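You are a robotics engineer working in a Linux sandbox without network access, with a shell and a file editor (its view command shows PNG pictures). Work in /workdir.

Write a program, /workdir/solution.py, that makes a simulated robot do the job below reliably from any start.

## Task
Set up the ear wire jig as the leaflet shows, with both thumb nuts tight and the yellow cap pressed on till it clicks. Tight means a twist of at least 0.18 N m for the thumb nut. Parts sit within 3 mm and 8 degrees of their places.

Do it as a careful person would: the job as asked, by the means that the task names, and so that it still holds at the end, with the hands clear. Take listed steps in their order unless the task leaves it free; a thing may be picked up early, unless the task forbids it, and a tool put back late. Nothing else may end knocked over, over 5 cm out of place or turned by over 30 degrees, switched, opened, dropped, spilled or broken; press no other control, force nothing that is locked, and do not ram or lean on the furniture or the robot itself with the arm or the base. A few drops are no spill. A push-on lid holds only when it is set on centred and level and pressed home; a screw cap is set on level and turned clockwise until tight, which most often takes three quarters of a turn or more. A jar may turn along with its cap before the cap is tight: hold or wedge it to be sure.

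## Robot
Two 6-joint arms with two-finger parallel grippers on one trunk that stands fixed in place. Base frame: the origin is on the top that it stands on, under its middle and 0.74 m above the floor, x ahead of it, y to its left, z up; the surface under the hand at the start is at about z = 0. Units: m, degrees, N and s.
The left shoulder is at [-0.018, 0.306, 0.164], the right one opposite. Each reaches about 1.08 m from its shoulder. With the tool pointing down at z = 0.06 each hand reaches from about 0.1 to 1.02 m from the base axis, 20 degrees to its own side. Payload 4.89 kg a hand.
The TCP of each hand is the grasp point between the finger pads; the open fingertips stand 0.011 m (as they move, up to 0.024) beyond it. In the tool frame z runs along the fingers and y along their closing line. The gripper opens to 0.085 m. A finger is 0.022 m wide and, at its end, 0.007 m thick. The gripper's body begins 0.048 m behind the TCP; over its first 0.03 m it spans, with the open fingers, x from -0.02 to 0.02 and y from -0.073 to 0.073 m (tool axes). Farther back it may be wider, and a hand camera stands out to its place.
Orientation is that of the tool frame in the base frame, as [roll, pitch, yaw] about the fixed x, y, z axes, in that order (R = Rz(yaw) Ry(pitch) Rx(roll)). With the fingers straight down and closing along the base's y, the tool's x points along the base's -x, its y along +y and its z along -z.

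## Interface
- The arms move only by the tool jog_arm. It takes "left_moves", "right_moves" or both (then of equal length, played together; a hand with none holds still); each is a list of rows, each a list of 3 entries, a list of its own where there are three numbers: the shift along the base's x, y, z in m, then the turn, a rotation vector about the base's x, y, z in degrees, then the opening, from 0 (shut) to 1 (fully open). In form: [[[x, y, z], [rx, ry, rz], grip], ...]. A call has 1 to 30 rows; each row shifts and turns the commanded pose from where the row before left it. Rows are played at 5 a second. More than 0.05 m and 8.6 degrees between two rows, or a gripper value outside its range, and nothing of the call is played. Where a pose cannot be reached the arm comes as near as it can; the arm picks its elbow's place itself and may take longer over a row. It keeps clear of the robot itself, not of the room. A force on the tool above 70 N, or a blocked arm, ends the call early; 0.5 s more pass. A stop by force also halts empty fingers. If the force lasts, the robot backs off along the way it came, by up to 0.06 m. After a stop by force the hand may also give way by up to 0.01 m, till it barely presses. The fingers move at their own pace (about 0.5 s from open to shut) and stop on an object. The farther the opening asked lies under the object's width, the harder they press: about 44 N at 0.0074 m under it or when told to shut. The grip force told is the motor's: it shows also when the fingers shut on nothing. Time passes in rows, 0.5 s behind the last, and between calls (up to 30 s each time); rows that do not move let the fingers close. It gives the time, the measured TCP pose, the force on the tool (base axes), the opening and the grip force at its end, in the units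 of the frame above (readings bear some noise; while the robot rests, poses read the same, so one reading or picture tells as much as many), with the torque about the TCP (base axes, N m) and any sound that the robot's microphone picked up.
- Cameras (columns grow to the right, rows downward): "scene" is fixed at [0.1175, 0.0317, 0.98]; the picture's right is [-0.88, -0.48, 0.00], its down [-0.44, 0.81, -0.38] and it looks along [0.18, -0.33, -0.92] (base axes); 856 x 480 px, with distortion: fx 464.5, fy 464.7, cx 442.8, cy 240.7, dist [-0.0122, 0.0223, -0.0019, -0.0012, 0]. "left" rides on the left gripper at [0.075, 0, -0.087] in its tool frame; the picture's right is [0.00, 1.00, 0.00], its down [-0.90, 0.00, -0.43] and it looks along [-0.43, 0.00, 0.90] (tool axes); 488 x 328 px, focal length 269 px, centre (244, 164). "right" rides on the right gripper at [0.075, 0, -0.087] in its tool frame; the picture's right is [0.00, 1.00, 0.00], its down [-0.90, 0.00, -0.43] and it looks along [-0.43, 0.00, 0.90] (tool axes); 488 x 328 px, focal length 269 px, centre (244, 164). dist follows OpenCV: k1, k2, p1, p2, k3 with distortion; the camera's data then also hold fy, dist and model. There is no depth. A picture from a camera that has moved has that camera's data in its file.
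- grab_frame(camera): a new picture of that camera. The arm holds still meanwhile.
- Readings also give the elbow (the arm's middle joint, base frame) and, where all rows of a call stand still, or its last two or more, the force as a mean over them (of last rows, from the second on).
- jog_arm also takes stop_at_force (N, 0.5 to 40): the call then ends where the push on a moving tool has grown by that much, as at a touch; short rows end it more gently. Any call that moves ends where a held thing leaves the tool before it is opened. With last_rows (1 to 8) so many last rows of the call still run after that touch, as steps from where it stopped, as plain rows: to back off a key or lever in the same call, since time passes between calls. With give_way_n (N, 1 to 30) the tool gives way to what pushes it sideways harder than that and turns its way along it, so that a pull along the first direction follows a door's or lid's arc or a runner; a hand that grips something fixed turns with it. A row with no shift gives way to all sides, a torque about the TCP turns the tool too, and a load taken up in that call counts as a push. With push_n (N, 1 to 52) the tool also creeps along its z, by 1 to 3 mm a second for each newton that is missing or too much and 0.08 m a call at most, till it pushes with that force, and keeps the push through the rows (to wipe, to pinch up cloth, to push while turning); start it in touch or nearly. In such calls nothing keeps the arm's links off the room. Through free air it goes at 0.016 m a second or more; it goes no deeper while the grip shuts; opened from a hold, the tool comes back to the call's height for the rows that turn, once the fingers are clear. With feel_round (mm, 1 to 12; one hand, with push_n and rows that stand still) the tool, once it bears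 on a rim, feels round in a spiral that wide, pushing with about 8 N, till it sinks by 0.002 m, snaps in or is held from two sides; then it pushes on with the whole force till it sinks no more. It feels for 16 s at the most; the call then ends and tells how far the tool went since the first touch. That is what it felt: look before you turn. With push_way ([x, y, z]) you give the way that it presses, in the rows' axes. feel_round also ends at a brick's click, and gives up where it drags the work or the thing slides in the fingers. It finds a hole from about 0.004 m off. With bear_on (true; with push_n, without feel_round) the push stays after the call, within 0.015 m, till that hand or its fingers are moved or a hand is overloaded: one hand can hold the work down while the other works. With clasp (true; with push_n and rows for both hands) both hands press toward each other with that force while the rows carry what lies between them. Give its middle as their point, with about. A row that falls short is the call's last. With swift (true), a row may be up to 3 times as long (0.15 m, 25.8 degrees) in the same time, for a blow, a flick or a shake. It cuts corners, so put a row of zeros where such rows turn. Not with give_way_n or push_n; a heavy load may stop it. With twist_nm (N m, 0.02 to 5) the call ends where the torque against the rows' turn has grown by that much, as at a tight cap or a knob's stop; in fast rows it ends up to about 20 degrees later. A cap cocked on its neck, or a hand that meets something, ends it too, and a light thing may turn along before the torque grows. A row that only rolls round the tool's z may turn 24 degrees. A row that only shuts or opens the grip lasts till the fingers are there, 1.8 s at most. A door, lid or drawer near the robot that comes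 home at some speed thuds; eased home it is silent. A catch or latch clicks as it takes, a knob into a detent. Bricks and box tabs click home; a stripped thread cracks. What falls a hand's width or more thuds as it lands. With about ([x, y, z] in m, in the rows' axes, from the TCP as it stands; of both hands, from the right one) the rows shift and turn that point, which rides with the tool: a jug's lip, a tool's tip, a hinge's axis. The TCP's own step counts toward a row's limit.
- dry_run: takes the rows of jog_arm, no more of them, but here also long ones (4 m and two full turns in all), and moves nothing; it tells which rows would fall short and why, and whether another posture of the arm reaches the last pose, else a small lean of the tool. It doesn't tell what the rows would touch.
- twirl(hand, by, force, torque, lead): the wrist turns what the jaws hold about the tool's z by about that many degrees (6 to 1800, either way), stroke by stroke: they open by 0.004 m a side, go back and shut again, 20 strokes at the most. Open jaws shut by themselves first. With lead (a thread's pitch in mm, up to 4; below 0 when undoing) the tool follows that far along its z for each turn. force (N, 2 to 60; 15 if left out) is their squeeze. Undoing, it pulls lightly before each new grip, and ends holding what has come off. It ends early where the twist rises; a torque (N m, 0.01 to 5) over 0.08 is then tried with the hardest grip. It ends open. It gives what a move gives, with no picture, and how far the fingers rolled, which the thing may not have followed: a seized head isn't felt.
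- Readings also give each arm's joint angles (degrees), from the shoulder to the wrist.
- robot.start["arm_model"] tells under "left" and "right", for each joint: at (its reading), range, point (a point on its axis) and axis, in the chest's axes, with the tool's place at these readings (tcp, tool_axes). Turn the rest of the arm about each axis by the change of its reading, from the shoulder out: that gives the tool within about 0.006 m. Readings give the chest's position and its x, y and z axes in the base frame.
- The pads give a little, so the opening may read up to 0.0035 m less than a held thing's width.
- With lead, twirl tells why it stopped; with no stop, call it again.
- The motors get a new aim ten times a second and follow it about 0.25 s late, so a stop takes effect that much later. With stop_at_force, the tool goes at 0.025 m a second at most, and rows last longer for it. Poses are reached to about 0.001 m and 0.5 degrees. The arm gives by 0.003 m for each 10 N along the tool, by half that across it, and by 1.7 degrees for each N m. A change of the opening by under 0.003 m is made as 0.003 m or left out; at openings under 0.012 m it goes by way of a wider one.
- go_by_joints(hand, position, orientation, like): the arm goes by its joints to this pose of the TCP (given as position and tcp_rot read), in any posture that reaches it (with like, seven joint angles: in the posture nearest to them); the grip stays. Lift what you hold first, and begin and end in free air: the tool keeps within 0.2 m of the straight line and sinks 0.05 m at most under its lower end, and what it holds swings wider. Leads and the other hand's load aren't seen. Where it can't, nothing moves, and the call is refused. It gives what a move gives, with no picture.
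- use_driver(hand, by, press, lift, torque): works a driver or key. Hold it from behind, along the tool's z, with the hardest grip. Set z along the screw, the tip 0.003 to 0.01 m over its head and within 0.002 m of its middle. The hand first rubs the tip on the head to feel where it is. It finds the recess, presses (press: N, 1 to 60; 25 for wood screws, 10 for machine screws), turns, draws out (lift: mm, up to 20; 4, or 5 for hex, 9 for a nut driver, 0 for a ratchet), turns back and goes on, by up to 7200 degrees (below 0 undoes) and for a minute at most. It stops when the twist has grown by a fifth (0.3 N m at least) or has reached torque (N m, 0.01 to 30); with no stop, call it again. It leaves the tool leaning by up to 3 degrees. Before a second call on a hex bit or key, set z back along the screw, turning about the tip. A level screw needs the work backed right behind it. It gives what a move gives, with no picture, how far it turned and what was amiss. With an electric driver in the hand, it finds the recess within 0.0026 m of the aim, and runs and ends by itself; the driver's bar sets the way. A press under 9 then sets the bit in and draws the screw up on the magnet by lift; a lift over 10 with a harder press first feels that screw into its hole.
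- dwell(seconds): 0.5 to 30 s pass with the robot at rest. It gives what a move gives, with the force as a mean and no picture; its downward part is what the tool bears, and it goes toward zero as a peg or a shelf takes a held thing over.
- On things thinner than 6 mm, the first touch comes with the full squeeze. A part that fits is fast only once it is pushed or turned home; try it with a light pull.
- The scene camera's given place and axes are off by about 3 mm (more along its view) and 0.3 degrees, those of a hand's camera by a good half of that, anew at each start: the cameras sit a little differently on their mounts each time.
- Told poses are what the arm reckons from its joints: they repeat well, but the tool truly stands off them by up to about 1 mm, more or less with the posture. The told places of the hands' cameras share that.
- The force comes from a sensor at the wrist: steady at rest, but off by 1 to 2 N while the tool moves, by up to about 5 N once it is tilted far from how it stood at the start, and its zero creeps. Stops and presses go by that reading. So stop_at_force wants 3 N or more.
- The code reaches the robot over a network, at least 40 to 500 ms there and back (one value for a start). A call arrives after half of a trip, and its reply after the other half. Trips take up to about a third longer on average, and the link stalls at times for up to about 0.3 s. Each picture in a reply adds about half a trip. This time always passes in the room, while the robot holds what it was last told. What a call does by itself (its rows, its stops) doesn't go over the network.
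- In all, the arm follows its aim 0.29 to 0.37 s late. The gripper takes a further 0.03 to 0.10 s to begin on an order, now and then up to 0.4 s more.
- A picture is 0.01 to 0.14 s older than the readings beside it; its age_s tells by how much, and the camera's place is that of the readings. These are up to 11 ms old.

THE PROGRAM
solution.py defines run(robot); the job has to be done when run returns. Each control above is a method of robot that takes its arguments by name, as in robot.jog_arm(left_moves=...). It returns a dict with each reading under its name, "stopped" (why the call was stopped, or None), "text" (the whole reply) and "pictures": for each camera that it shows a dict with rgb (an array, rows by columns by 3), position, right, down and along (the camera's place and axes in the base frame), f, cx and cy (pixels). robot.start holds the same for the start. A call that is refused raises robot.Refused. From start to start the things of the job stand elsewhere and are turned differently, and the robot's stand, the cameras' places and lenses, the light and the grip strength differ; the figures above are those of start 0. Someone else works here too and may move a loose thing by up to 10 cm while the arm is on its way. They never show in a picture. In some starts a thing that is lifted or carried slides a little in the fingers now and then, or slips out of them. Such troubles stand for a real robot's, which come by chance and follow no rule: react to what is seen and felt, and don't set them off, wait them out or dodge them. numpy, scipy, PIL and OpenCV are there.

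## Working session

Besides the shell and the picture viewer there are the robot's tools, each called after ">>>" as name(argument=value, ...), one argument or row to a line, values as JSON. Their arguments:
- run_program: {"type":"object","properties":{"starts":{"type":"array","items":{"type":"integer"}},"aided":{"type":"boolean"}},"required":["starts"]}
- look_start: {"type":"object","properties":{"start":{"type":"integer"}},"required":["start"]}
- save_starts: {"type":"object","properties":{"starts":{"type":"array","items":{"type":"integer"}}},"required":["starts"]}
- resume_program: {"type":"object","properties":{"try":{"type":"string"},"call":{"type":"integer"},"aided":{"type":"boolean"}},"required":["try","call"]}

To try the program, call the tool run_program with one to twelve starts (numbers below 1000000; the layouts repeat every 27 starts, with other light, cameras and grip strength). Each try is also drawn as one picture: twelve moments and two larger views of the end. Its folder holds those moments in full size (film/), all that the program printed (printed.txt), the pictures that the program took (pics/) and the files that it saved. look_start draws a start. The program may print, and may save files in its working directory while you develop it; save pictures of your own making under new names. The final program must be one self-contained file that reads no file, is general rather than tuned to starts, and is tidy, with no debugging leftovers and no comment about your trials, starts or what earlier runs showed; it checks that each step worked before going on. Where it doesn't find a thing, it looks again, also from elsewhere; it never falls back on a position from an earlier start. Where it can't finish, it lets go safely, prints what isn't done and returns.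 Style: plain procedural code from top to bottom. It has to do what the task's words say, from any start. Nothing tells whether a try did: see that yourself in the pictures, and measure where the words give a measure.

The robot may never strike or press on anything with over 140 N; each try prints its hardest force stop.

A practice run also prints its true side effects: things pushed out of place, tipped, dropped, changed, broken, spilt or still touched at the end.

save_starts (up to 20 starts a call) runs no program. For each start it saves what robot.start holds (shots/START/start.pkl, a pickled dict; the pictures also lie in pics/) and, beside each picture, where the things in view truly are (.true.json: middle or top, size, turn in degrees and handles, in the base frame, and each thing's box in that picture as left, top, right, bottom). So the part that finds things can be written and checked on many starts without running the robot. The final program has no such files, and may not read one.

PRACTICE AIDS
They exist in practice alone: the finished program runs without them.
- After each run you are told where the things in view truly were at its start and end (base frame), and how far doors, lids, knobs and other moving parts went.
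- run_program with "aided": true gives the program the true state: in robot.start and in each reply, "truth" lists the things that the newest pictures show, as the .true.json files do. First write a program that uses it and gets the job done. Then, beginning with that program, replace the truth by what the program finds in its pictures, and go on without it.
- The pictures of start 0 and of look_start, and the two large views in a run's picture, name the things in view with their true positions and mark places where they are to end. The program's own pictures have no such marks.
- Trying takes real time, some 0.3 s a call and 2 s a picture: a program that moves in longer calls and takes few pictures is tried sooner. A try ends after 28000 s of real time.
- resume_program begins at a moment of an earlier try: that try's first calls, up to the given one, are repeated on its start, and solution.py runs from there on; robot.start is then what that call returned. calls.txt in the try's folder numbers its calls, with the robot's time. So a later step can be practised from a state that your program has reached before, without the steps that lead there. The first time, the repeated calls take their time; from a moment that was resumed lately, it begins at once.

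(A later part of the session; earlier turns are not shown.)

```bash
cd /workdir && ls dev/src && cat dev/src/z_run*.py
```

```text
a_geometry.py
b_drawings.py
c_robot.py
d_motion.py
e_camera.py
f_jig.py
g_parts.py
h_planning.py
i_handling.py
z_run.py
# ---------------------------------------------------------------- the job


def recover(s):
    """After trouble: get the hand empty and clear of everything."""
    note(s, s["robot"].dwell(seconds=2))
    s["aim"], held = s["tool"], s["held"]
    dropped = held and s["width"] < held["width"] - 0.005
    if dropped:
        s["held"] = None
    if s["tool"][2, 3] < 0.09:
        with contextlib.suppress(Trouble):
            withdraw(s)
    if dropped:
        take_stock(s, look_round(s, thing_at(held["kind"], pose(*s["tool"][:2, 3]))))
        survey(s)
    elif held:
        for tilt in (pose(), pose(pitch=90), pose(pitch=-90), s["tool"] @ held["pose"]):
            with contextlib.suppress(NoWay):
                return put_down(s, resting_places(s, held["kind"], tilt, obstacles(s)))
        raise NoWay(f"there is no way to put the {held['kind']} down")


def relocate(s, thing):
    """Take a part to a handy spot, to rest there in any pose; if it cannot be gripped, push or drag it along."""
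    kind, solids = thing["kind"], obstacles(s, [thing])
    for tilts in (rests(kind, [0]), [thing["pose"]]):
        places = np.vstack([resting_places(s, kind, T, solids) for T in tilts])
        if take(s, thing, ways_to_take(s, thing, places, solids)):
            return put_down(s, places)
    if not shove(s, thing) and not tug(s, thing):
        raise NoWay(f"the {kind} cannot be got at")


def clear_away(s, thing, least=0.69):
    """Move a loose part that is in the way; forget it if a close look does not make it that sure."""
    examine(s, thing, thing["kind"])
    there = [other for other in s["loose"] if gap_between(thing, other) < -0.0035]
    thing = max(there, key=score_of, default=None)
    if thing and trust(s, thing) > least:
        relocate(s, thing)
    elif thing and thing["score"] < least:
        s["loose"] = without(s["loose"], there)


def neighbours(s, things, within):
    """The other loose things that are close to some things, the nearest first."""
    others = without(s["loose"], things)
    gaps = [min(gap_between(thing, other) for thing in things) for other in others]
    return [others[i] for i in np.argsort(gaps) if gaps[i] < within]


def hems_in(s, fitted, thing):
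    """Whether a loose thing can be gripped now, but not once a part is fitted."""
    solids = obstacles(s, [thing])
    places = resting_places(s, thing["kind"], thing["pose"], solids)
    now, later = (ways_to_take(s, thing, places, solids + more, 0) for more in ([], grown(fitted["solids"], 0.002)))
    return bool(now and not later)


def make_room(s, fitted):
    """Before a part is fitted, move the loose things that are in its way, and those that it would hem in."""
    beneath = thing_at(fitted["kind"], shifted(fitted["pose"], -0.015 * UP))
    for other in neighbours(s, [fitted, beneath], 0.004):
        if other["kind"] != fitted["kind"]:
            clear_away(s, other)
    for other in neighbours(s, [fitted], 0.04):
        if other["kind"] != fitted["kind"] and among(other, s["tried"]) < 2 and hems_in(s, fitted, other):
            s["tried"].append(middle_of(other))
            clear_away(s, other, 0.56)


def fetch(s, kind, seat):
    """Find a part and set it into its seat, by way of resting places where it has to be gripped anew."""
    seats, fitted = seat @ alike(kind), thing_at(kind, seat)
    make_room(s, fitted)
    for attempt in range(6):
        thing = find(s, kind)
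        if kind == "thumb nut" and thing["pose"][2, 2] < -0.9 and length((thing["pose"] - seat)[:2, 3]) < HOME:
            unscrew(s, thing)
            continue
        s["tried"].append(middle_of(thing))
        way = take(s, thing, plan(s, thing, seats))
        if way and way["goals"] is seats:
            insert(s, seats)
            let_go(s)
            return withdraw(s)
        if way:
            put_down(s, way["goals"])
        elif attempt % 2 == 0 and (in_the_way := neighbours(s, [thing, fitted], 0.04)):
            clear_away(s, in_the_way[0])
        else:
            relocate(s, thing)
    raise Trouble(f"no fitting grip on the {kind} was found")


def fasten(s, thing, seat):
    """Tighten, press home or line up a part that is in its seat, if it needs that; returns it as it is then seen."""
    kind = thing["kind"]
    if kind == "thumb nut":
        tighten(s, seat)
    elif kind == "pivot cap":
        press(s, thing, 55)
        if not s["clicked"]:
            raise Trouble("the pivot cap did not click")
    elif kind != "bending lever" and thing["height"] > HOME:
        press(s, thing, 25)
    elif kind == "bending lever" and thing["height"] < HOME < thing["aside"]:
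        straighten(s, seat)
    else:
        return thing
    return inspect(s, kind, seat)


def do_step(s, kind, seat, look_first=False):
    """Fit one part and see that it sits.  After trouble the step goes on from how things then stand."""
    troubles = []
    while len(troubles) < 10 and sum(isinstance(trouble, Lost) for trouble in troubles) < 2:
        try:
            if troubles:
                print(f"Trying the {kind} again: {troubles[-1]}.")
                recover(s)
            thing = look_first and inspect(s, kind, seat)
            look_first = True
            if not thing:
                fetch(s, kind, seat)
                thing = inspect(s, kind, seat)
            thing = thing and fasten(s, thing, seat)
            if thing and thing["height"] < HOME:
                return s["seated"].append(thing_at(kind, seat))
            if thing and kind != "thumb nut":
                s["loose"].append(thing)
                look_first = False
            survey(s)
            raise Trouble(f"the {kind} does not sit in its place")
        except (Trouble, s["robot"].Refused) as why:
            troubles.append(why)
    raise Trouble(troubles[-1])


def get_bearings(s):
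    """Find the jig, the leaflet and the loose parts."""
    for tries_left in (2, 1, 0):
        try:
            clear_the_stage(s)
            find_jig(s)
            find_leaflet(s)
            return survey(s, calibrate(s))
        except Trouble:
            if not tries_left:
                raise
            recover(s)


def sits(thing):
    return thing is not None and thing["score"] > 0.5 and max(thing["height"], thing["aside"]) < HOME


def check_all(s):
    """Look the finished jig over, and see again to any part that does not sit at several looks."""
    views = look_round(s, dict(solids=s["fixtures"][:1]))
    for thing in list(s["seated"]):
        kind, seat, s["seated"] = thing["kind"], thing["pose"], without(s["seated"], [thing])
        seen = as_seated(s, kind, seat, views)
        for _ in range(2):
            with contextlib.suppress(NoWay):
                seen = seen if sits(seen) else inspect(s, kind, seat)
        if sits(seen):
            s["seated"].append(thing)
        else:
            do_step(s, kind, seat, look_first=True)


def press_cap_again(s):
    """A knock on the lever can prise the cap out of its catch, by too little to be seen: so press it once more."""
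    cap = next(thing for thing in s["seated"] if thing["kind"] == "pivot cap")
    s["seated"], s["clicked"] = without(s["seated"], [cap]), False
    press(s, cap, 45)
    s["seated"].append(cap)
    if s["clicked"]:
        print("The pivot cap had come up, and has clicked home again.")


def stand_clear(s):
    """Leave the hand empty and high above the bench."""
    for _ in range(3):
        with contextlib.suppress(Trouble, s["robot"].Refused):
            recover(s)
            if travel(s, pose(0.3, -0.25, 0.4) @ DOWN):
                return
    if s["held"]:
        with contextlib.suppress(Trouble):
            feel_down(s, s["aim"], s["aim"][2, 3], 4)
            let_go(s)
            withdraw(s)


def run(robot):
    s = dict(robot=robot, room=[], leaflet=[], fixtures=[], loose=[], strangers=[], hunches=[], seated=[],
             barred=[], tried=[], held=None, clicked=False, opening=FULLY_OPEN, mount=np.eye(4),
             turns=itertools.count())
    note(s, robot.start)
    s["aim"], s["camera"] = s["tool"], inverse(s["tool"]) @ told_pose(robot.start["pictures"]["right"])
    try:
        get_bearings(s)
        for kind, seat in STEPS:
            do_step(s, kind, s["jig"] @ seat)
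        check_all(s)
        press_cap_again(s)
        print("The jig is set up.")
    except (Trouble, robot.Refused) as why:
        missing = Counter(kind for kind, _ in STEPS) - Counter(thing["kind"] for thing in s["seated"])
        print(f"Stopped, as {why}.  Not fitted: {', '.join(missing.elements()) or 'none, but not all is checked'}.")
    stand_clear(s)
```

```bash
cd /workdir && cat dev/src/i_handling.py
```

```text
# ---------------------------------------------------------------- taking and setting down


def feel_down(s, T, beyond, force):
    """Go straight to a pose and on below it till the tool meets something; tell how far above the pose that was."""
    stopped = play(s, straight(s["aim"], T, 0.004) + straight(T, shifted(T, -beyond * UP), 0.002),
                   stop_at_force=force)["stopped"]
    if stopped and "changed by as much" not in stopped:
        raise Trouble(stopped)
    return s["tool"][2, 3] - T[2, 3]


def withdraw(s):
    """Lift the hand off the work, and draw it back if the arm can fold up that far."""
    here = s["aim"]
    up, back = straight(here, raised(here), 0.008), straight(raised(here), backed_off(here))
    move(s, up + back if can_follow(s, up + back) else up)


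def let_go(s):
    set_opening(s, max(s["width"], s["held"]["width"]) + RELEASE)
    s["held"] = None


def take(s, thing, ways):
    """Take a thing in the first of the ways that the arm can follow to its end; tell which that was, or None."""
    for way in ways:
        s["opening"] = way["opening"]
        if clear_way(s, *way_down(way["put"])) and travel(s, *way_down(way["take"])):
            break
    else:
        return None
    view = snap(s)
    paint(s, view)
    seen = refined(s, thing, [view], RESTING * [0.3, 0.3, 0, 0, 0, 0.1])
    if likeness(s, thing, [view]) is None:
        seen = thing
    elif (seen["score"] < 0.45 and seen["support"] < 0.65) or length(middle_of(seen) - middle_of(thing)) > 0.004:
        raise Trouble(f"the {thing['kind']} is no longer where it was")
    tool = seen["pose"] @ inverse(thing["pose"]) @ way["take"]
    move(s, straight(s["aim"], raised(tool)))
    if feel_down(s, tool, 0, 5) > 0.003:
        raise Trouble(f"the fingers met something on the way to the {thing['kind']}")
    set_opening(s, max(0, way["width"] - 0.01))
    if not -0.004 < s["width"] - way["width"] < 0.002:
        set_opening(s, max(way["opening"], s["width"] + RELEASE))
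        raise Trouble(f"the fingers did not close on the {thing['kind']}")
    miss = (tool[:3, 3] - s["tool"][:3, 3]) @ tool[:3, :3]
    s["held"] = dict(kind=thing["kind"], pose=shifted(inverse(way["grip"]), miss * [1, 0, 1]), width=way["width"])
    s["loose"], s["tried"] = without(s["loose"], [thing]), []
    aside = way_out(s, seen, tool, way["width"])
    out, up = shifted(s["aim"], aside + MM * UP), raised(shifted(s["aim"], aside))
    stopped = play(s, straight(s["aim"], out, 0.005) + straight(out, up, 0.005), stop_at_force=30)["stopped"]
    if stopped:
        if s["width"] > way["width"] - 0.005:
            let_go(s)
        raise Trouble(f"the {thing['kind']} did not come along")
    s["clicked"] &= thing["kind"] != "pivot cap"
    move(s, straight(s["aim"], backed_off(shifted(tool, aside))))
    return way


def shove(s, thing):
    """Push a part toward a handier spot with the shut fingers; tell whether there was a way to."""
    s["opening"] = 0
    for poses, shift in ways_to_shove(s, thing):
        tool = stand_over(s, poses, 0, obstacles(s))
        if tool is not None:
            move(s, straight(s["aim"], raised(tool)))
            if feel_down(s, tool, 0, 5) < 0.002:
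                play(s, straight(s["aim"], shifted(tool, shift), 0.003), stop_at_force=8)
                s["hunches"].append(thing_at(thing["kind"], shifted(thing["pose"], unit(shift) * SHOVE), 0.5))
            withdraw(s)
            return True
    return False


def tug(s, thing):
    """Pinch a part's edge and drag it out from where no finger gets behind it; tell whether there was a way to."""
    for opening, beside, ends in ways_to_tug(s, thing):
        s["opening"] = opening
        if travel(s, backed_off(beside), [raised(beside), beside, ends[0]]):
            move(s, straight(s["aim"], raised(beside)))
            if feel_down(s, beside, 0, 5) < 0.002:
                end = next((T for T in ends[::-1] if can_follow(s, [T])), ends[0])
                play(s, straight(s["aim"], end, 0.003), stop_at_force=6)
                s["aim"] = s["tool"]
                set_opening(s, 0)
                play(s, straight(s["aim"], shifted(beside, 0.002 * UP), 0.003), stop_at_force=12)
                s["hunches"].append(thing_at(thing["kind"], shifted(thing["pose"], (beside - end)[:3, 3]), 0.5))
                set_opening(s, opening + RELEASE)
            withdraw(s)
            return True
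    return False


def check_hold(s, view):
    """Measure in a view how the held part sits in the fingers."""
    view = dict(view, eye=inverse(view["tool"]) @ view["eye"], screens=[])
    spread = [0.001, 0.0003, 0.0002, 0, 0.01, 0]
    T = fit([view], part_edges(s["held"]["kind"]), s["held"]["pose"], spread, (4, 3, 2, 1.5))[0]
    s["held"] = dict(s["held"], pose=T)


def plate_offset(s, view):
    """How far off its known place the plate appears in a view: the arm's own error in that posture."""
    screens = s["fixtures"][2:] + solids_of(s["seated"])
    if s["held"]:
        screens += placed(view["tool"] @ s["held"]["pose"], KINDS[s["held"]["kind"]]["solids"])
    spread = [0.001, 0.001, 0.0002, 0, 0, 0]
    T, _, support = fit([view], plate_edges, s["jig"], spread, (4, 3, 2, 1.5), grown(screens, 0.001))
    return (T - s["jig"])[:3, 3] * (support > 0.3)


def put_down(s, places):
    """Set the held part down on the bench."""
    held = s["held"]
    tool = stand_over(s, places @ inverse(held["pose"]), held["width"] + RELEASE, without(obstacles(s), s["room"][:1]))
    if tool is None:
        raise NoWay(f"there is no way to put the {held['kind']} down")
    move(s, straight(s["aim"], raised(tool)))
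    feel_down(s, tool, 0.02, 4)
    s["loose"].append(thing_at(held["kind"], tool @ held["pose"]))
    let_go(s)
    move(s, straight(s["aim"], s["aim"] @ pose(z=-0.015), 0.004))
    withdraw(s)


def insert(s, seats):
    """Bring the held part into its seat, as far as it goes without being fastened."""
    kind, width = s["held"]["kind"], s["held"]["width"]
    entry, proud = KINDS[kind]["entry"] * MM, KINDS[kind]["proud"] * MM
    tool = stand_over(s, seats @ inverse(s["held"]["pose"]), width + RELEASE, obstacles(s))
    if tool is None:
        raise NoWay(f"the {kind} cannot be brought to its seat as it is held")
    seat = tool @ s["held"]["pose"]
    for push, wide in ((10, 2.5), (15, 5)):
        for height in (0.03, entry + 0.004, entry + 0.003):
            view = snap(s)
            check_hold(s, view)
            tool = shifted(seat, plate_offset(s, view)) @ inverse(s["held"]["pose"])
            if feel_down(s, shifted(tool, height * UP), 0, 6) > 0.002:
                break
        if feel_down(s, shifted(tool, proud * UP), 0.006, 7) < 0.002:
            return
        reply = play(s, [s["aim"]] * 2, push_n=push, feel_round=wide, push_way=[0, 0, -1])
        s["aim"] = s["tool"]
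        if s["width"] < width - 0.005:
            raise Trouble(f"the {kind} left the fingers")
        if s["tool"][2, 3] - tool[2, 3] < (entry + proud) / 2 or "it sank" in reply["text"]:
            return
        move(s, straight(s["aim"], raised(tool), 0.008))
    raise Trouble(f"the {kind} did not go into its seat")


# ---------------------------------------------------------------- fastening and checking

HOME = 0.002
SNUG, LEAST_TWIST, MOST_TWIST = 0.2, 0.22, 0.4


def come_down_on(s, point, opening, swing):
    """Bring the fingertips down to a point, and tell how far above it they were stopped.

    The hand stands as upright as it can, with room to sink further and to roll by swing degrees either way.
    """
    s["opening"] = opening
    outward = np.degrees(np.arctan2(*(point - SHOULDER)[1::-1]))
    for lean in (0, 1.5, 3, 5, 10, 20):
        over = pose(*point, pitch=lean, yaw=outward)
        poses = np.array([over @ pose(z=fingertip(opening), yaw=yaw) @ DOWN for yaw in range(0, 360, 15)])
        for roll in range(-swing, swing + 1, 15):
            poses = poses[clearance(s, poses @ pose(z=0.005, yaw=roll), opening, [])[1] > 0.007]
        if len(poses) and (tool := stand_over(s, poses, opening, obstacles(s))) is not None:
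            return feel_down(s, tool, 0, 5)
    raise NoWay("the hand cannot stand upright there")


def reach_round_nut(s, seat):
    if come_down_on(s, apply(seat, [0, 0, 0.0095]), 0.034, 45) > 0.002:
        raise Trouble("the fingers do not get round the thumb nut")


def run_down(s, seat):
    """Give the thumb nut on a stud a few turns; tell whether that has made it snug."""
    reach_round_nut(s, seat)
    reply = note(s, s["robot"].twirl(hand="right", by=800, force=30, torque=SNUG, lead=1))
    s["aim"] = s["tool"]
    set_opening(s, 0.036)
    withdraw(s)
    return "rose to the torque" in reply["text"]


def unscrew(s, nut):
    """Take a thumb nut off the stud on which it stands, and put it down."""
    if come_down_on(s, middle_of(nut) - 0.002 * UP, 0.034, 45) > 0.002:
        raise Trouble("the fingers do not get round the thumb nut")
    held = dict(kind=nut["kind"], pose=inverse(s["tool"]) @ nut["pose"], width=0.0255)
    note(s, s["robot"].twirl(hand="right", by=-800, force=30, lead=-1))
    s["aim"] = s["tool"]
    if s["width"] > held["width"] + 0.002:
        raise Trouble("the thumb nut did not come off its stud")
    s["held"], s["loose"] = held, without(s["loose"], [nut])
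    set_opening(s, held["width"] - 0.01)
    withdraw(s)
    put_down(s, resting_places(s, nut["kind"], nut["pose"], obstacles(s)))


def twist(s):
    return s["robot"].dwell(seconds=0.5)["right_moment"][2]


def pull_tight(s, seat, leverage):
    """Tighten a snug thumb nut, with a twist of leverage times the fingers' squeeze; tell whether that was reached.

    Fingers that shut on a snug nut's corners twist it one way or the other.  So the nut is first eased back
    till it runs free, and the twist is counted from there.
    """
    reach_round_nut(s, seat)
    start, idle, tight = s["aim"], twist(s), False
    set_opening(s, 0)
    play(s, straight(start, start @ pose(yaw=-45)))
    torque = float(np.clip(leverage * s["squeeze"], LEAST_TWIST, MOST_TWIST))
    if all(abs(twist(s) - idle) < 0.07 for _ in range(4)):
        reply = play(s, [start @ pose(yaw=yaw) for yaw in range(-42, 46, 3)], twist_nm=torque)
        tight = "torque grew" in (reply["stopped"] or "")
    set_opening(s, 0.036)
    withdraw(s)
    if tight:
        print(f"A thumb nut is tightened to {torque:.2f} N m.")
    return tight


def tighten(s, seat):
    """Run down the thumb nut that stands on its stud and pull it tight, asking for less if the fingers slip."""
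    for _ in range(8):
        if run_down(s, seat) and any(pull_tight(s, seat, leverage) for leverage in (0.015, 0.014, 0.012, 0.01)):
            return
    raise Trouble("the thumb nut did not get tight")


def press(s, thing, force):
    """Press on a thing's top with the shut fingers, harder and harder, till it clicks or the force is reached."""
    top = np.r_[thing["pose"][:2, 3], rim_points(thing["solids"])[:, 2].max()]
    come_down_on(s, top - 0.002 * UP, 0, 0)
    touch, rest = s["aim"], s["force"][2]
    for depth in np.arange(0.002, 0.03, 0.0015):
        if play(s, [shifted(touch, -depth * UP)])["stopped"] or s["clicked"] or s["force"][2] - rest > force:
            break
    play(s, straight(s["aim"], touch, 0.004))
    withdraw(s)


def straighten(s, seat):
    """Turn the lever into line, by shutting the fingers on its handle where that should be."""
    poses = np.array([seat @ pose(0.135, 0, 0.006, pitch=tilt, yaw=yaw) @ pose(z=fingertip(0.03)) @ DOWN
                      for tilt in range(-30, 31, 15) for yaw in (0, 180)])
    s["opening"] = 0.034
    tool = stand_over(s, poses, s["opening"], obstacles(s))
    if tool is None or feel_down(s, tool, 0, 5) > 0.003:
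        raise Trouble("the fingers do not get round the lever's handle")
    set_opening(s, 0.013)
    set_opening(s, 0.026)
    withdraw(s)


def as_seated(s, kind, seat, views):
    """A part as it is found at its seat in some views, with how far its middle is above and beside its place."""
    views = [dict(view, eye=shifted(view["eye"], -plate_offset(s, view))) for view in views]
    guesses = [thing_at(kind, shifted(seat, up * UP)) for up in np.arange(0, 0.016, 0.003)]
    spread = [0.0005, 0.0005, 0.003, 0.03, 0.03, 0.03]
    thing = max((refined(s, guess, views, spread) for guess in guesses), key=score_of)
    x, y, z = (rim_points(thing["solids"]) - rim_points(guesses[0]["solids"])).mean(0)
    return dict(thing, height=z, aside=np.hypot(x, y))


def inspect(s, kind, seat):
    """Look closely at a seat, and from further sides if there is doubt.  Returns the part that is in it, or None."""
    views = []
    for least, highest in ((0.62, KINDS[kind]["proud"] * MM + HOME), (0.55, np.inf)):
        views = look_round(s, thing_at(kind, seat), 40, views)
        thing = as_seated(s, kind, seat, views)
        in_line = length((thing["pose"] - seat)[:2, 3]) < 0.0025 and angle_between(thing["pose"][:3, 2], UP) < 7
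        if thing["score"] > least and thing["height"] < highest and in_line:
            s["loose"] = [other for other in s["loose"] if gap_between(thing, other) > -0.0035]
            return thing
    return None
```

```bash
cd /workdir && sed -n 1,120p dev/src/d_motion.py
```

```text
# ---------------------------------------------------------------- moving the arm


class Trouble(Exception):
    """Something did not go as meant; the step is then tried anew."""


class NoWay(Trouble):
    """No clear way was found for the arm, which has not moved."""


class Lost(Trouble):
    """A part was not found in a thorough search."""


def note(s, reply):
    s["tool"] = pose(*reply["right_position"], *reply["right_tcp_rot"])
    s["width"], s["squeeze"] = reply["right_opening"], reply["right_grasp_force"]
    s["force"] = np.array(reply["right_force"])
    s["clicked"] |= "snap" in reply["text"] or "click" in reply["text"]
    return reply


def rows_through(poses, opening):
    return [[(b[:3, 3] - a[:3, 3]).tolist(), turn_between(a, b).tolist(), float(min(opening / FULLY_OPEN, 1))]
            for a, b in zip(poses, poses[1:])]


def straight(a, b, pace=0.02):
    """The poses after a on the straight way to b, one for each row."""
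    shift, turn = b[:3, 3] - a[:3, 3], turn_between(a, b)
    count = int(max(length(shift) / pace, length(turn) / 8)) + 1
    poses = []
    for share in np.arange(1, count + 1) / count:
        poses.append(shifted(a, share * shift))
        poses[-1][:3, :3] = Rotation.from_rotvec(share * turn, degrees=True).as_matrix() @ a[:3, :3]
    return poses


def play(s, poses, **options):
    """Take the tool through the poses, one row each, and keep track of the commanded pose.

    If a link of the arm touches anything, the arm goes back a little, and that posture is barred.
    """
    for first in range(0, len(poses), 30):
        chain = [s["aim"], *poses[first:first + 30]]
        reply = note(s, s["robot"].jog_arm(right_moves=rows_through(chain, s["opening"]), **options))
        s["aim"] = s["tool"] if reply["stopped"] else chain[-1]
        if "leant on" in reply["text"]:
            s["barred"].append(joints_for(s["tool"]))
            got_to = length(np.array(chain)[:, :3, 3] - s["tool"][:3, 3]).argmin()
            back = [s["aim"]] + straight(s["aim"], chain[max(0, got_to - 3)])
            note(s, s["robot"].jog_arm(right_moves=rows_through(back, s["opening"])))
            raise Trouble("the arm touched something")
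        if reply["stopped"]:
            break
    return reply


def move(s, poses, **options):
    """A move through free air, which has to arrive."""
    stopped = play(s, poses, **options)["stopped"]
    miss, turn = s["tool"][:3, 3] - s["aim"][:3, 3], turn_between(s["aim"], s["tool"])
    if stopped or length(miss) > 0.006 or length(turn) > 3:
        if "left the tool" not in (stopped or ""):
            s["barred"].append(joints_for(s["aim"]))
        s["aim"] = s["tool"]
        raise Trouble(stopped or "the arm fell short")
    # The commanded pose is not told, so its estimate is drawn toward each reading.
    s["aim"] = shifted(s["aim"], miss * (0.3 if length(miss) < 0.0012 else 0.8))
    s["aim"][:3, :3] = Rotation.from_rotvec(0.3 * turn, degrees=True).as_matrix() @ s["aim"][:3, :3]


def set_opening(s, opening):
    s["opening"] = opening
    play(s, [s["aim"]])


def joint_way(a, b, pace=0.02):
    """The tool poses, about pace apart, as the joints go evenly from a to b."""
    return arm_at(np.linspace(a, b, int(length((b - a) * JOINT_WEIGHTS) / pace) + 2))[0]


def route(s, start, goal, opening, held):
    """Joint angles to go through from start to goal, clear of all that is known; None if none are found."""
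    solids = obstacles(s) + [CLUTTER]

    def gaps(poses):
        hand, arm = clearance(s, poses, opening, solids, held)
        return np.minimum(hand, arm + 0.005)

    ends = np.array([start, goal])
    end_joints, end_gaps = joints_for(ends), gaps(ends)
    if end_gaps[1] < 0:
        return None
    outward = unit((ends[:, :3, 3] - SHOULDER) * [1, 1, 0])
    posts = [shifted(ends, up * UP + out * outward) for up in (0, 0.03, 0.08, 0.2) for out in (0, 0.08, -0.08)]
    posts = np.vstack(posts[1:] + [[pose(0.35, -0.42, z) @ DOWN for z in (0.12, 0.35)]])
    nodes = [np.r_[pan, q[1:5], roll] for q in joints_for(posts)
             for pan, roll in np.linspace(*end_joints[:, [0, 5]], 3).tolist() + [q[[0, 5]]]]
    nodes = np.unique(np.round(nodes, 4), axis=0)
    nodes = np.vstack([end_joints, nodes[gaps(arm_at(nodes)[0]) > 0.015]])
    costs = length((nodes[:, None] - nodes) * JOINT_WEIGHTS) + 0.03
    free = set()
    for _ in range(150):
        total, before = dijkstra(costs, indices=1, return_predecessors=True)
        if total[0] > 100:
            break
        way = [0]
        while way[-1] != 1:
            way.append(before[way[-1]])
        for i, j in set(zip(way, way[1:])) - free:
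            poses = joint_way(nodes[i], nodes[j], 0.015)
            away = length(poses[:, None, :3, 3] - ends[:, :3, 3])
            if (gaps(poses) < np.minimum(0.015, (end_gaps - 0.001 + 0.1 * away).min(1))).any():
                costs[i, j] = costs[j, i] = 1000
                break
            free.add((i, j))
        else:
            return nodes[way]
```

```bash
cd /workdir && head -c 1500 runs/062_start282/log.txt; echo ...; tail -n 14 runs/062_start282/log.txt | cut -c1-700; ls runs/061_start282; cat runs/061_start282/printed.txt; head -5 runs/061_start282/calls.txt | cut -c1-300
```

```text
[1 1293s cpu1]    dwell 0 {'seconds': 0.5} [0.3007, -0.2497, 0.3997] [-179.8, 0.1, 179.9] F [0.8, -0.5, -1.1] M [0.05, 0.11, -0.03] w 0.0 21.8  
[4 1296s cpu1]    jog_arm 8  [0.3301, -0.4202, 0.4005] [179.7, -12.1, -179.9] F [0.9, -0.6, -0.5] M [0.07, 0.16, -0.02] w 0.0 21.5  ["right joints allow a turn about the tool's z of: [200.0, -150.0]"]
[7 1301s cpu2]    jog_arm 8  [0.3787, -0.2783, 0.3373] [179.9, 21.1, 179.9] F [-1.1, 2.1, -1.2] M [-0.34, -0.23, -0.14] w 0.0 21.0  ["right joints allow a turn about the tool's z of: [170.0, -170.0]"]
[10 1308s cpu2]    jog_arm 25  [0.3216, -0.2819, 0.1597] [179.9, -4.2, 30.1] F [-0.1, 0.2, -0.5] M [-0.05, -0.03, -0.04] w 0.0 21.0  ["right joints allow a turn about the tool's z of: [20.0, -320.0]"]
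[13 1312s cpu2]    jog_arm 12  [0.3273, -0.2953, 0.1213] [179.7, -4.0, 90.2] F [0.3, -0.4, -0.6] M [0.04, 0.03, -0.01] w 0.0 20.6  ["right joints allow a turn about the tool's z of: [90.0, -260.0]"]
[16 1317s cpu2]    jog_arm 17  [0.3703, -0.2784, 0.1839] [179.9, -19.1, -180.0] F [1.1, -1.5, -0.6] M [0.17, 0.19, -0.08] w 0.0 20.9  ["right joints allow a turn about the tool's z of: [170.0, -170.0]"]
[19 1321s cpu2]    jog_arm 12  [0.3612, -0.2638, 0.1159] [166.8, -11.2, -116.8] F [0.9, -1.3, -0.3] M [0.15, 0.15, -0.07] w 0.0 21.1  ["right joints allow a turn about the tool's z of: [230.0, -120.0]"]
[22 1325s cpu3]    jog_arm 12  [0.3364, -0.2601, 0.1583] [172.7, -5.8, -58.5] F [1.2, 0.1, -1.3] M [-0.07, 0.16, -0.05] w 0.0 20.9  ["right joints ...
[35 1347s cpu8]    jog_arm 1  [0.3782, -0.2457, 0.0721] [-179.9, -0.1, -106.3] F [-6.6, -1.0, 25.7] M [-0.11, 0.22, -0.03] w 0.0 15.9  ["right joints allow a turn about the tool's z of: [240.0, -100.0]"]
[36 1348s cpu8]    jog_arm 1  [0.3782, -0.2457, 0.072] [-179.9, -0.1, -106.3] F [-7.9, -1.5, 31.5] M [-0.09, 0.3, -0.03] w 0.0 16.3  ["right joints allow a turn about the tool's z of: [240.0, -100.0]"]
[37 1349s cpu8]    jog_arm 1  [0.3782, -0.2457, 0.072] [-179.9, -0.1, -106.3] F [-9.2, -1.5, 34.4] M [-0.12, 0.25, -0.03] w 0.0 16.1  ["right joints allow a turn about the tool's z of: [240.0, -100.0]"]
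[38 1350s cpu8]    jog_arm 1  [0.3782, -0.2457, 0.0719] [-179.9, -0.1, -106.3] F [-10.4, -1.8, 40.1] M [-0.12, 0.33, -0.03] w 0.0 15.6  ["right joints allow a turn about the tool's z of: [240.0, -100.0]"]
[39 1352s cpu8]    jog_arm 1  [0.3782, -0.2457, 0.0719] [-179.9, -0.2, -106.3] F [-11.1, -2.1, 43.1] M [-0.1, 0.33, -0.04] w 0.0 16.1  ["right joints allow a turn about the tool's z of: [240.0, -100.0]"]
[40 1353s cpu8]    jog_arm 1  [0.3783, -0.2457, 0.0719] [-179.9, -0.2, -106.3] F [-12.3, -2.0, 48.4] M [-0.14, 0.39, -0.03] w 0.0 15.7  ["right joints allow a turn about the tool's z of: [240.0, -100.0]"]
[41 1354s cpu8]    jog_arm 1  [0.3783, -0.2457, 0.0717] [-179.9, -0.2, -106.3] F [-13.1, -2.1, 51.4] M [-0.16, 0.41, -0.03] w 0.0 16.5  ["right joints allow a turn about the tool's z of: [240.0, -100.0]"]
[42 1355s cpu8]    jog_arm 1  [0.3783, -0.2456, 0.0717] [-179.9, -0.2, -106.3] F [-13.8, -2.3, 54.3] M [-0.14, 0.43, -0.03] w 0.0 16.3  ["right joints allow a turn about the tool's z of: [240.0, -100.0]"]
[43 1356s cpu8]    jog_arm 1  [0.3783, -0.2456, 0.0717] [-179.9, -0.2, -106.3] F [-15.2, -2.4, 59.7] M [-0.18, 0.44, -0.03] w 0.0 15.5  ["right joints allow a turn about the tool's z of: [240.0, -100.0]"]
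[44 1357s cpu8]    jog_arm 1  [0.3783, -0.2456, 0.0717] [-179.9, -0.2, -106.3] F [-15.5, -2.6, 62.8] M [-0.16, 0.51, -0.04] w 0.0 15.9  ["right joints allow a turn about the tool's z of: [240.0, -100.0]"]
[45 1359s cpu8]    jog_arm 6  [0.3781, -0.2455, 0.0723] [-179.9, 0.0, -106.3] F [0.5, -0.2, 0.6] M [0.0, 0.05, -0.03] w 0.0 16.0  ["right joints allow a turn about the tool's z of: [240.0, -100.0]"]
[47 1362s cpu8]    jog_arm 6  [0.3773, -0.2456, 0.1267] [-179.9, 0.0, -106.3] F [0.3, -0.4, -0.7] M [0.02, 0.05, -0.03] w 0.0 20.7  ["right joints allow a turn about the tool's z of: [240.0, -100.0]"]
[47 1362s cpu8] press [{'kind': 'pivot cap', 'pose': [377.0, -245.8, 32.0, 0.0, 0.0, 0.0], 'score': 1.0}, 60]  -> None
[49 1364s cpu8]    jog_arm 7  [0.3507, -0.243, 0.1734] [179.9, -19.1, -119.9] F [1.2, 0.1, -0.6] M [-0.09, 0.17, -0.07] w 0.0 21.2  ["right joints allow a turn about the tool's z of: [210.0, -130.0]"]
calls.txt
film
film.png
pics
printed.txt
solution.py
A thumb nut is tightened to 0.39 N m.
A thumb nut is tightened to 0.39 N m.
The jig is set up.
1 1.2 s dwell
2 5.1 s jog_arm
3 6.8 s jog_arm
4 7.1 s dry_run
5 10.0 s jog_arm
```

```bash
cd /workdir && grep -l "snap" runs/*/log.txt | tail -20; for f in $(grep -l "snap" runs/*/log.txt | tail -6); do echo == $f; grep -B3 -A2 "snap" $f | cut -c1-200 | sed 's/\["right joints allow.*\]"//' | head -14; done
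```

```text
runs/021_start156/log.txt
runs/021_start159/log.txt
runs/021_start160/log.txt
runs/023_start162/log.txt
runs/023_start164/log.txt
runs/023_start170/log.txt
runs/023_start172/log.txt
runs/023_start175/log.txt
runs/023_start177/log.txt
runs/023_start181/log.txt
runs/023_start184/log.txt
runs/024_start163/log.txt
runs/024_start165/log.txt
runs/024_start166/log.txt
runs/024_start167/log.txt
runs/024_start168/log.txt
runs/024_start169/log.txt
runs/024_start171/log.txt
runs/024_start173/log.txt
runs/041_start220/log.txt
== runs/024_start167/log.txt
[475 1087s cpu130]    jog_arm 1  [0.3782, -0.2462, 0.0723] [-179.9, 0.1, 73.9] F [-2.5, -0.8, 9.4] M [0.1, 0.05, 0.03] w 0.0 16.9  ]
[476 1088s cpu130]    jog_arm 1  [0.3783, -0.2462, 0.0722] [-179.9, 0.1, 73.9] F [-4.1, -1.0, 14.9] M [0.08, 0.08, 0.02] w 0.0 17.3  ]
[477 1089s cpu130]    jog_arm 1  [0.3784, -0.2461, 0.072] [-179.9, 0.2, 73.9] F [-4.8, -1.1, 17.7] M [0.06, 0.12, 0.02] w 0.0 17.2  ]
[478 1090s cpu130]    jog_arm 1  [0.3782, -0.2464, 0.0709] [-179.8, 0.2, 73.9] F [-5.8, -1.9, 20.5] M [0.09, 0.23, 0.03] w 0.0 16.9  ,
[479 1091s cpu130]    jog_arm 2  [0.3782, -0.2462, 0.072] [-179.9, 0.1, 73.9] F [0.2, -0.8, 0.3] M [0.13, 0.02, 0.01] w 0.0 21.3  ]
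[480 1093s cpu130]    jog_arm 6  [0.3777, -0.2463, 0.1272] [-179.9, 0.1, 73.9] F [-0.4, -0.5, -0.3] M [0.08, -0.05, 0.01] w 0.0 21.8  
== runs/024_start168/log.txt
[798 2025s cpu520]    jog_arm 1  [0.3775, -0.246, 0.0721] [179.9, 0.2, -121.4] F [-3.4, 0.4, 15.8] M [-0.06, -0.07, -0.01] w 0.0 15.4  ["right joints allow a turn about the tool's z of: [220.0, -120.0
[799 2027s cpu520]    jog_arm 1  [0.3776, -0.2457, 0.0717] [-180.0, 0.0, -121.4] F [-5.4, -2.5, 21.9] M [-0.18, 0.03, -0.02] w 0.0 15.5  ["right joints allow a turn about the tool's z of: [220.0, -120
[800 2028s cpu520]    jog_arm 1  [0.3776, -0.246, 0.0716] [180.0, 0.2, -121.4] F [-5.2, -0.3, 24.6] M [-0.1, -0.03, -0.01] w 0.0 15.2  ["right joints allow a turn about the tool's z of: [220.0, -120.0
[801 2029s cpu520]    jog_arm 1  [0.3775, -0.2461, 0.0709] [179.8, 0.1, -121.4] F [-8.5, -1.6, 28.4] M [-0.05, 0.1, -0.01] w 0.0 14.6  ["right joints allow a turn about the tool's z of: [220.0, -120.0
[802 2031s cpu520]    jog_arm 3  [0.3771, -0.246, 0.0716] [179.8, 0.1, -121.4] F [-0.6, 0.1, -0.3] M [-0.03, -0.09, 0.0] w 0.0 20.1  
[803 2033s cpu520]    jog_arm 6  [0.3771, -0.2461, 0.1274] [179.9, 0.2, -121.4] F [-1.2, 1.0, -0.5] M [-0.17, -0.17, -0.01] w 0.0 20.1  ["right joints allow a turn about the tool's z of: [220.0, -120.
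== runs/024_start169/log.txt
[583 1305s cpu207]    jog_arm 1  [0.3782, -0.2461, 0.0722] [-180.0, 0.0, -121.3] F [-2.6, -1.4, 11.4] M [0.03, -0.01, 0.01] w 0.0 11.9  ["right joints allow a turn about the tool's z of: [220.0, -120.
[584 1306s cpu207]    jog_arm 1  [0.3783, -0.2462, 0.0721] [-180.0, 0.0, -121.3] F [-4.0, -1.3, 14.5] M [-0.01, -0.02, 0.01] w 0.0 12.2  ["right joints allow a turn about the tool's z of: [220.0, -120
[585 1307s cpu207]    jog_arm 1  [0.3782, -0.2464, 0.072] [-179.9, 0.1, -121.3] F [-2.6, -1.2, 17.0] M [0.1, -0.05, 0.01] w 0.0 12.2  ["right joints allow a turn about the tool's z of: [220.0, -120.0]
[586 1308s cpu207]    jog_arm 1  [0.3782, -0.2465, 0.0709] [179.9, -0.1, -121.3] F [-6.2, -1.7, 20.7] M [-0.02, 0.12, 0.02] w 0.0 12.1  ["right joints allow a turn about the tool's z of: [220.0, -120.
[587 1309s cpu207]    jog_arm 2  [0.3781, -0.2466, 0.0716] [179.9, 0.0, -121.3] F [-0.4, 0.1, 0.2] M [-0.04, -0.1, 0.02] w 0.0 17.2  
[588 1311s cpu207]    jog_arm 6  [0.3775, -0.2462, 0.1267] [-180.0, 0.0, -121.3] F [-0.4, -0.4, 0.6] M [0.02, -0.08, 0.0] w 0.0 17.8  ["right joints allow a turn about the tool's z of: [220.0, -120.0]
== runs/024_start171/log.txt
[351 875s cpu121]    jog_arm 1  [0.3776, -0.5472, 0.0729] [179.9, 0.2, -6.8] F [-0.8, 0.6, 9.0] M [0.13, 0.05, 0.03] w 0.0 19.5  , 'he
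[352 876s cpu121]    jog_arm 1  [0.3778, -0.5473, 0.0728] [179.9, 0.2, -6.8] F [-1.7, 1.7, 14.5] M [0.15, 0.13, 0.03] w 0.0 19.9  , 'h
[353 877s cpu121]    jog_arm 1  [0.3777, -0.5474, 0.0727] [-180.0, 0.1, -6.8] F [-0.8, 3.0, 17.0] M [0.16, 0.05, 0.02] w 0.0 18.9  , '
[354 878s cpu121]    jog_arm 1  [0.3774, -0.5471, 0.0717] [179.9, 0.2, -6.8] F [-3.8, 2.4, 20.4] M [0.21, 0.14, 0.03] w 0.0 19.1  , 'h
[355 879s cpu121]    jog_arm 3  [0.3773, -0.5469, 0.0726] [179.9, 0.2, -6.8] F [0.1, -0.6, 0.3] M [0.08, 0.03, 0.02] w 0.0 23.2  , 'he
[356 881s cpu121]    jog_arm 6  [0.3769, -0.5466, 0.1281] [179.9, 0.2, -6.8] F [0.3, -0.4, -0.4] M [0.05, 0.06, 0.03] w 0.0 23.3  , 'h
== runs/024_start173/log.txt
[435 1064s cpu167]    jog_arm 1  [0.3782, -0.446, 0.0721] [179.8, 0.0, -139.4] F [-2.1, 0.4, 10.1] M [0.06, 0.02, 0.01] w 0.0 30.1  ,
[436 1065s cpu167]    jog_arm 1  [0.3782, -0.4459, 0.072] [179.9, 0.0, -139.5] F [-1.9, -0.2, 14.9] M [0.06, 0.05, 0.01] w 0.0 29.9  
[437 1066s cpu167]    jog_arm 1  [0.3785, -0.4461, 0.0717] [179.8, 0.0, -139.5] F [-3.1, 0.4, 18.3] M [0.02, 0.05, 0.01] w 0.0 29.6  
[438 1067s cpu167]    jog_arm 1  [0.3779, -0.446, 0.0708] [179.7, -0.1, -139.5] F [-5.5, 1.9, 21.3] M [0.17, 0.17, 0.01] w 0.0 29.9  
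[439 1068s cpu167]    jog_arm 2  [0.3778, -0.4462, 0.0717] [179.7, 0.0, -139.4] F [0.2, -0.9, 1.1] M [0.14, 0.03, 0.0] w 0.0 32.7  , 
[440 1070s cpu167]    jog_arm 6  [0.3774, -0.4454, 0.1268] [179.8, 0.0, -139.4] F [0.2, -0.3, 0.7] M [0.04, 0.03, -0.01] w 0.0 32.5  
== runs/041_start220/log.txt
[131 3327s cpu24]    jog_arm 1  [0.3784, -0.5461, 0.0722] [-179.9, 0.0, 113.4] F [-0.2, 1.7, 6.0] M [-0.16, 0.07, -0.01] w 0.0 32.3  
[132 3328s cpu24]    jog_arm 1  [0.3786, -0.5463, 0.072] [-179.9, 0.0, 113.4] F [-1.8, 3.0, 12.0] M [-0.11, 0.1, -0.01] w 0.0 33.4  ,
[133 3329s cpu24]    jog_arm 1  [0.3785, -0.5461, 0.072] [180.0, 0.2, 113.4] F [-1.0, 1.9, 14.1] M [-0.13, 0.04, -0.01] w 0.0 32.9  ,
[134 3330s cpu24]    jog_arm 1  [0.3785, -0.546, 0.0708] [-179.9, -0.1, 113.4] F [-3.4, 4.8, 15.9] M [-0.1, 0.13, 0.01] w 0.0 33.0  ,
[135 3331s cpu24]    jog_arm 2  [0.3783, -0.5459, 0.0721] [-179.9, 0.0, 113.4] F [0.2, 1.4, 0.2] M [-0.21, 0.04, -0.01] w 0.0 31.8  ,
[136 3333s cpu24]    jog_arm 6  [0.3781, -0.5458, 0.1268] [-179.9, 0.0, 113.4] F [-0.3, 0.9, -0.2] M [-0.11, -0.03, -0.03] w 0.0 31.7  ["right joints allow a turn about the tool's z of: [150.0, -190.0
```

```bash
cd /workdir && tail -n 22 runs/063_start292/log.txt | cut -c1-150; cat runs/063_start292/printed.txt; cat dev/from_step.py; cat dev/build.py
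```

```text
[29 1648s cpu8]    jog_arm 8  [0.3273, -0.5967, 0.1234] [179.9, -0.2, -33.5] F [-0.8, 0.8, 0.5] M [-0.08, -0.08, 0.0] w 0.0 33.9  ["right joints allow
[30 1652s cpu8]    jog_arm 15 {'stop_at_force': 5} [0.3271, -0.5967, 0.0726] [179.9, -0.3, -33.5] F [-1.0, 0.4, 1.2] M [-0.03, -0.1, 0.0] w 0.0 31.7 s
[30 1652s cpu8] feel_down [[327.4, -596.5, 68.3, 180.0, 0.0, -33.4], 0, 5]  -> 0.0043
[31 1652s cpu8]    jog_arm 1  [0.3271, -0.5967, 0.0725] [179.9, -0.2, -33.5] F [-2.1, 1.6, 6.1] M [0.03, -0.08, -0.01] w 0.0 31.8  ["right joints allo
[32 1654s cpu8]    jog_arm 1  [0.3271, -0.5968, 0.0724] [179.9, -0.2, -33.5] F [-2.2, 2.3, 9.2] M [0.04, -0.03, -0.01] w 0.0 31.9  ["right joints allo
[33 1655s cpu8]    jog_arm 1  [0.3271, -0.5968, 0.0724] [179.9, -0.2, -33.5] F [-3.3, 4.1, 14.9] M [0.02, -0.04, -0.01] w 0.0 32.7  ["right joints all
[34 1656s cpu8]    jog_arm 1  [0.3271, -0.5969, 0.0723] [179.9, -0.2, -33.5] F [-3.6, 4.8, 17.8] M [0.05, 0.01, 0.0] w 0.0 32.0  ["right joints allow 
[35 1657s cpu8]    jog_arm 1  [0.3271, -0.5969, 0.0723] [179.9, -0.2, -33.5] F [-4.7, 6.0, 23.7] M [0.07, 0.01, -0.01] w 0.0 32.1  ["right joints allo
[36 1658s cpu8]    jog_arm 1  [0.3271, -0.5969, 0.0723] [179.9, -0.2, -33.5] F [-5.1, 6.6, 26.6] M [0.1, 0.04, -0.01] w 0.0 31.9  ["right joints allow
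[37 1659s cpu8]    jog_arm 1  [0.3271, -0.5969, 0.0722] [179.8, -0.2, -33.5] F [-6.0, 7.7, 32.1] M [0.18, 0.05, 0.0] w 0.0 31.9  ["right joints allow 
[38 1660s cpu8]    jog_arm 1  [0.3271, -0.5969, 0.0722] [179.8, -0.2, -33.5] F [-6.6, 8.6, 35.1] M [0.15, 0.03, -0.01] w 0.0 31.6  ["right joints allo
[39 1661s cpu8]    jog_arm 1  [0.3271, -0.5969, 0.0721] [179.8, -0.2, -33.5] F [-7.5, 9.8, 40.5] M [0.17, 0.07, -0.01] w 0.0 31.7  ["right joints allo
[40 1662s cpu8]    jog_arm 1  [0.3272, -0.5969, 0.0721] [179.8, -0.2, -33.5] F [-7.6, 10.4, 43.5] M [0.2, 0.13, -0.01] w 0.0 32.0  ["right joints allo
[41 1663s cpu8]    jog_arm 1  [0.3272, -0.597, 0.0721] [179.8, -0.1, -33.5] F [-8.2, 11.6, 49.2] M [0.22, 0.16, -0.01] w 0.0 31.8  ["right joints allo
[42 1664s cpu8]    jog_arm 1  [0.3273, -0.5972, 0.0717] [179.8, -0.1, -33.5] F [-9.0, 12.2, 52.1] M [0.24, 0.13, -0.01] w 0.0 31.6  ["right joints all
[43 1665s cpu8]    jog_arm 1  [0.3273, -0.5972, 0.0717] [179.8, -0.1, -33.5] F [-9.1, 12.8, 54.9] M [0.23, 0.17, 0.0] w 0.0 32.1  ["right joints allow
[44 1666s cpu8]    jog_arm 1  [0.3273, -0.5972, 0.0717] [179.8, -0.1, -33.5] F [-10.1, 13.6, 60.4] M [0.3, 0.16, 0.0] w 0.0 32.3  ["right joints allow
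[45 1667s cpu8]    jog_arm 1  [0.3273, -0.5972, 0.0716] [179.8, -0.1, -33.5] F [-10.6, 14.3, 63.5] M [0.3, 0.15, -0.01] w 0.0 32.4  ["right joints all
[46 1669s cpu8]    jog_arm 6  [0.3272, -0.597, 0.0722] [179.9, -0.2, -33.5] F [-1.1, 0.9, 1.7] M [-0.05, -0.11, 0.0] w 0.0 32.0  ["right joints allow 
[48 1671s cpu8]    jog_arm 6  [0.3271, -0.5968, 0.1277] [179.9, -0.3, -33.5] F [-0.4, 0.6, 0.1] M [-0.06, -0.04, -0.01] w 0.0 33.9  ["right joints all
[48 1671s cpu8] press [{'kind': 'pivot cap', 'pose': [327.4, -596.5, 31.9, 0.0, 0.0, -0.2], 'score': 1.0}, 60]  -> None
[50 1674s cpu8]    jog_arm 8  [0.2591, -0.5931, 0.1725] [-180.0, -18.8, -60.0] F [0.2, 0.5, 0.6] M [0.0, 0.04, -0.02] w 0.0 34.3  ["right joints allow
before [('stop peg', [0.254, -0.596, 0.023], 0, [0.007, 0.04]), ('stop peg', [0.288, -0.698, 0.023], 0, [0.007, 0.04]), ('stop peg', [0.254, -0.698, 0.023], 0, [0.007, 0.04]), ('bending lever', [0.327, -0.672, 0.033], 0, [0.02, 0.046]), ('pivot cap', [0.327, -0.596, 0.041], 0, [0.034, 0.049])]
clicked now: False
after [('bending lever', [0.327, -0.672, 0.033], 0, [0.02, 0.046]), ('pivot cap', [0.327, -0.596, 0.041], 0, [0.034, 0.049])]
def run(robot):
    s = dict(robot=robot, room=[], leaflet=[], fixtures=[], loose=[], strangers=[], hunches=[], seated=[],
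             barred=[], tried=[], held=None, clicked=False, opening=FULLY_OPEN, mount=np.eye(4),
             turns=itertools.count())
    note(s, robot.dwell(seconds=0.5))
    s["aim"], s["camera"] = s["tool"], inverse(s["tool"]) @ told_pose(robot.grab_frame(camera='right')["pictures"]["right"])
    find_jig(s); find_leaflet(s)
    s['seated'] = [thing_at(kind, s['jig'] @ T) for kind, T in STEPS[:DONE]]
    views = calibrate(s)
    s['seated'] = [thing_at(kind, s['jig'] @ T) for kind, T in STEPS[:DONE]]
    survey(s, views)
    for kind, seat in STEPS[DONE:UPTO]:
        do_step(s, kind, s['jig'] @ seat, look_first=True)
    stand_clear(s)
DONE, UPTO = 6, 7
import glob,sys
# build.py final | dev | <extra run file>
mode=sys.argv[1]
src=''.join(open(f).read() for f in sorted(glob.glob('/workdir/dev/src/[a-z]*.py')))
if mode not in('final','dev'): src+='\n'+open(mode).read()
if mode!='final': src+='\nTRACE='+repr(open('/workdir/dev/trace.txt').read().split())+'\n'+open('/workdir/dev/debug.py').read()
compile(src,'solution.py','exec')
open('/workdir/solution.py','w').write(src.rstrip()+'\n')
print(len(src.splitlines()),'lines')
```

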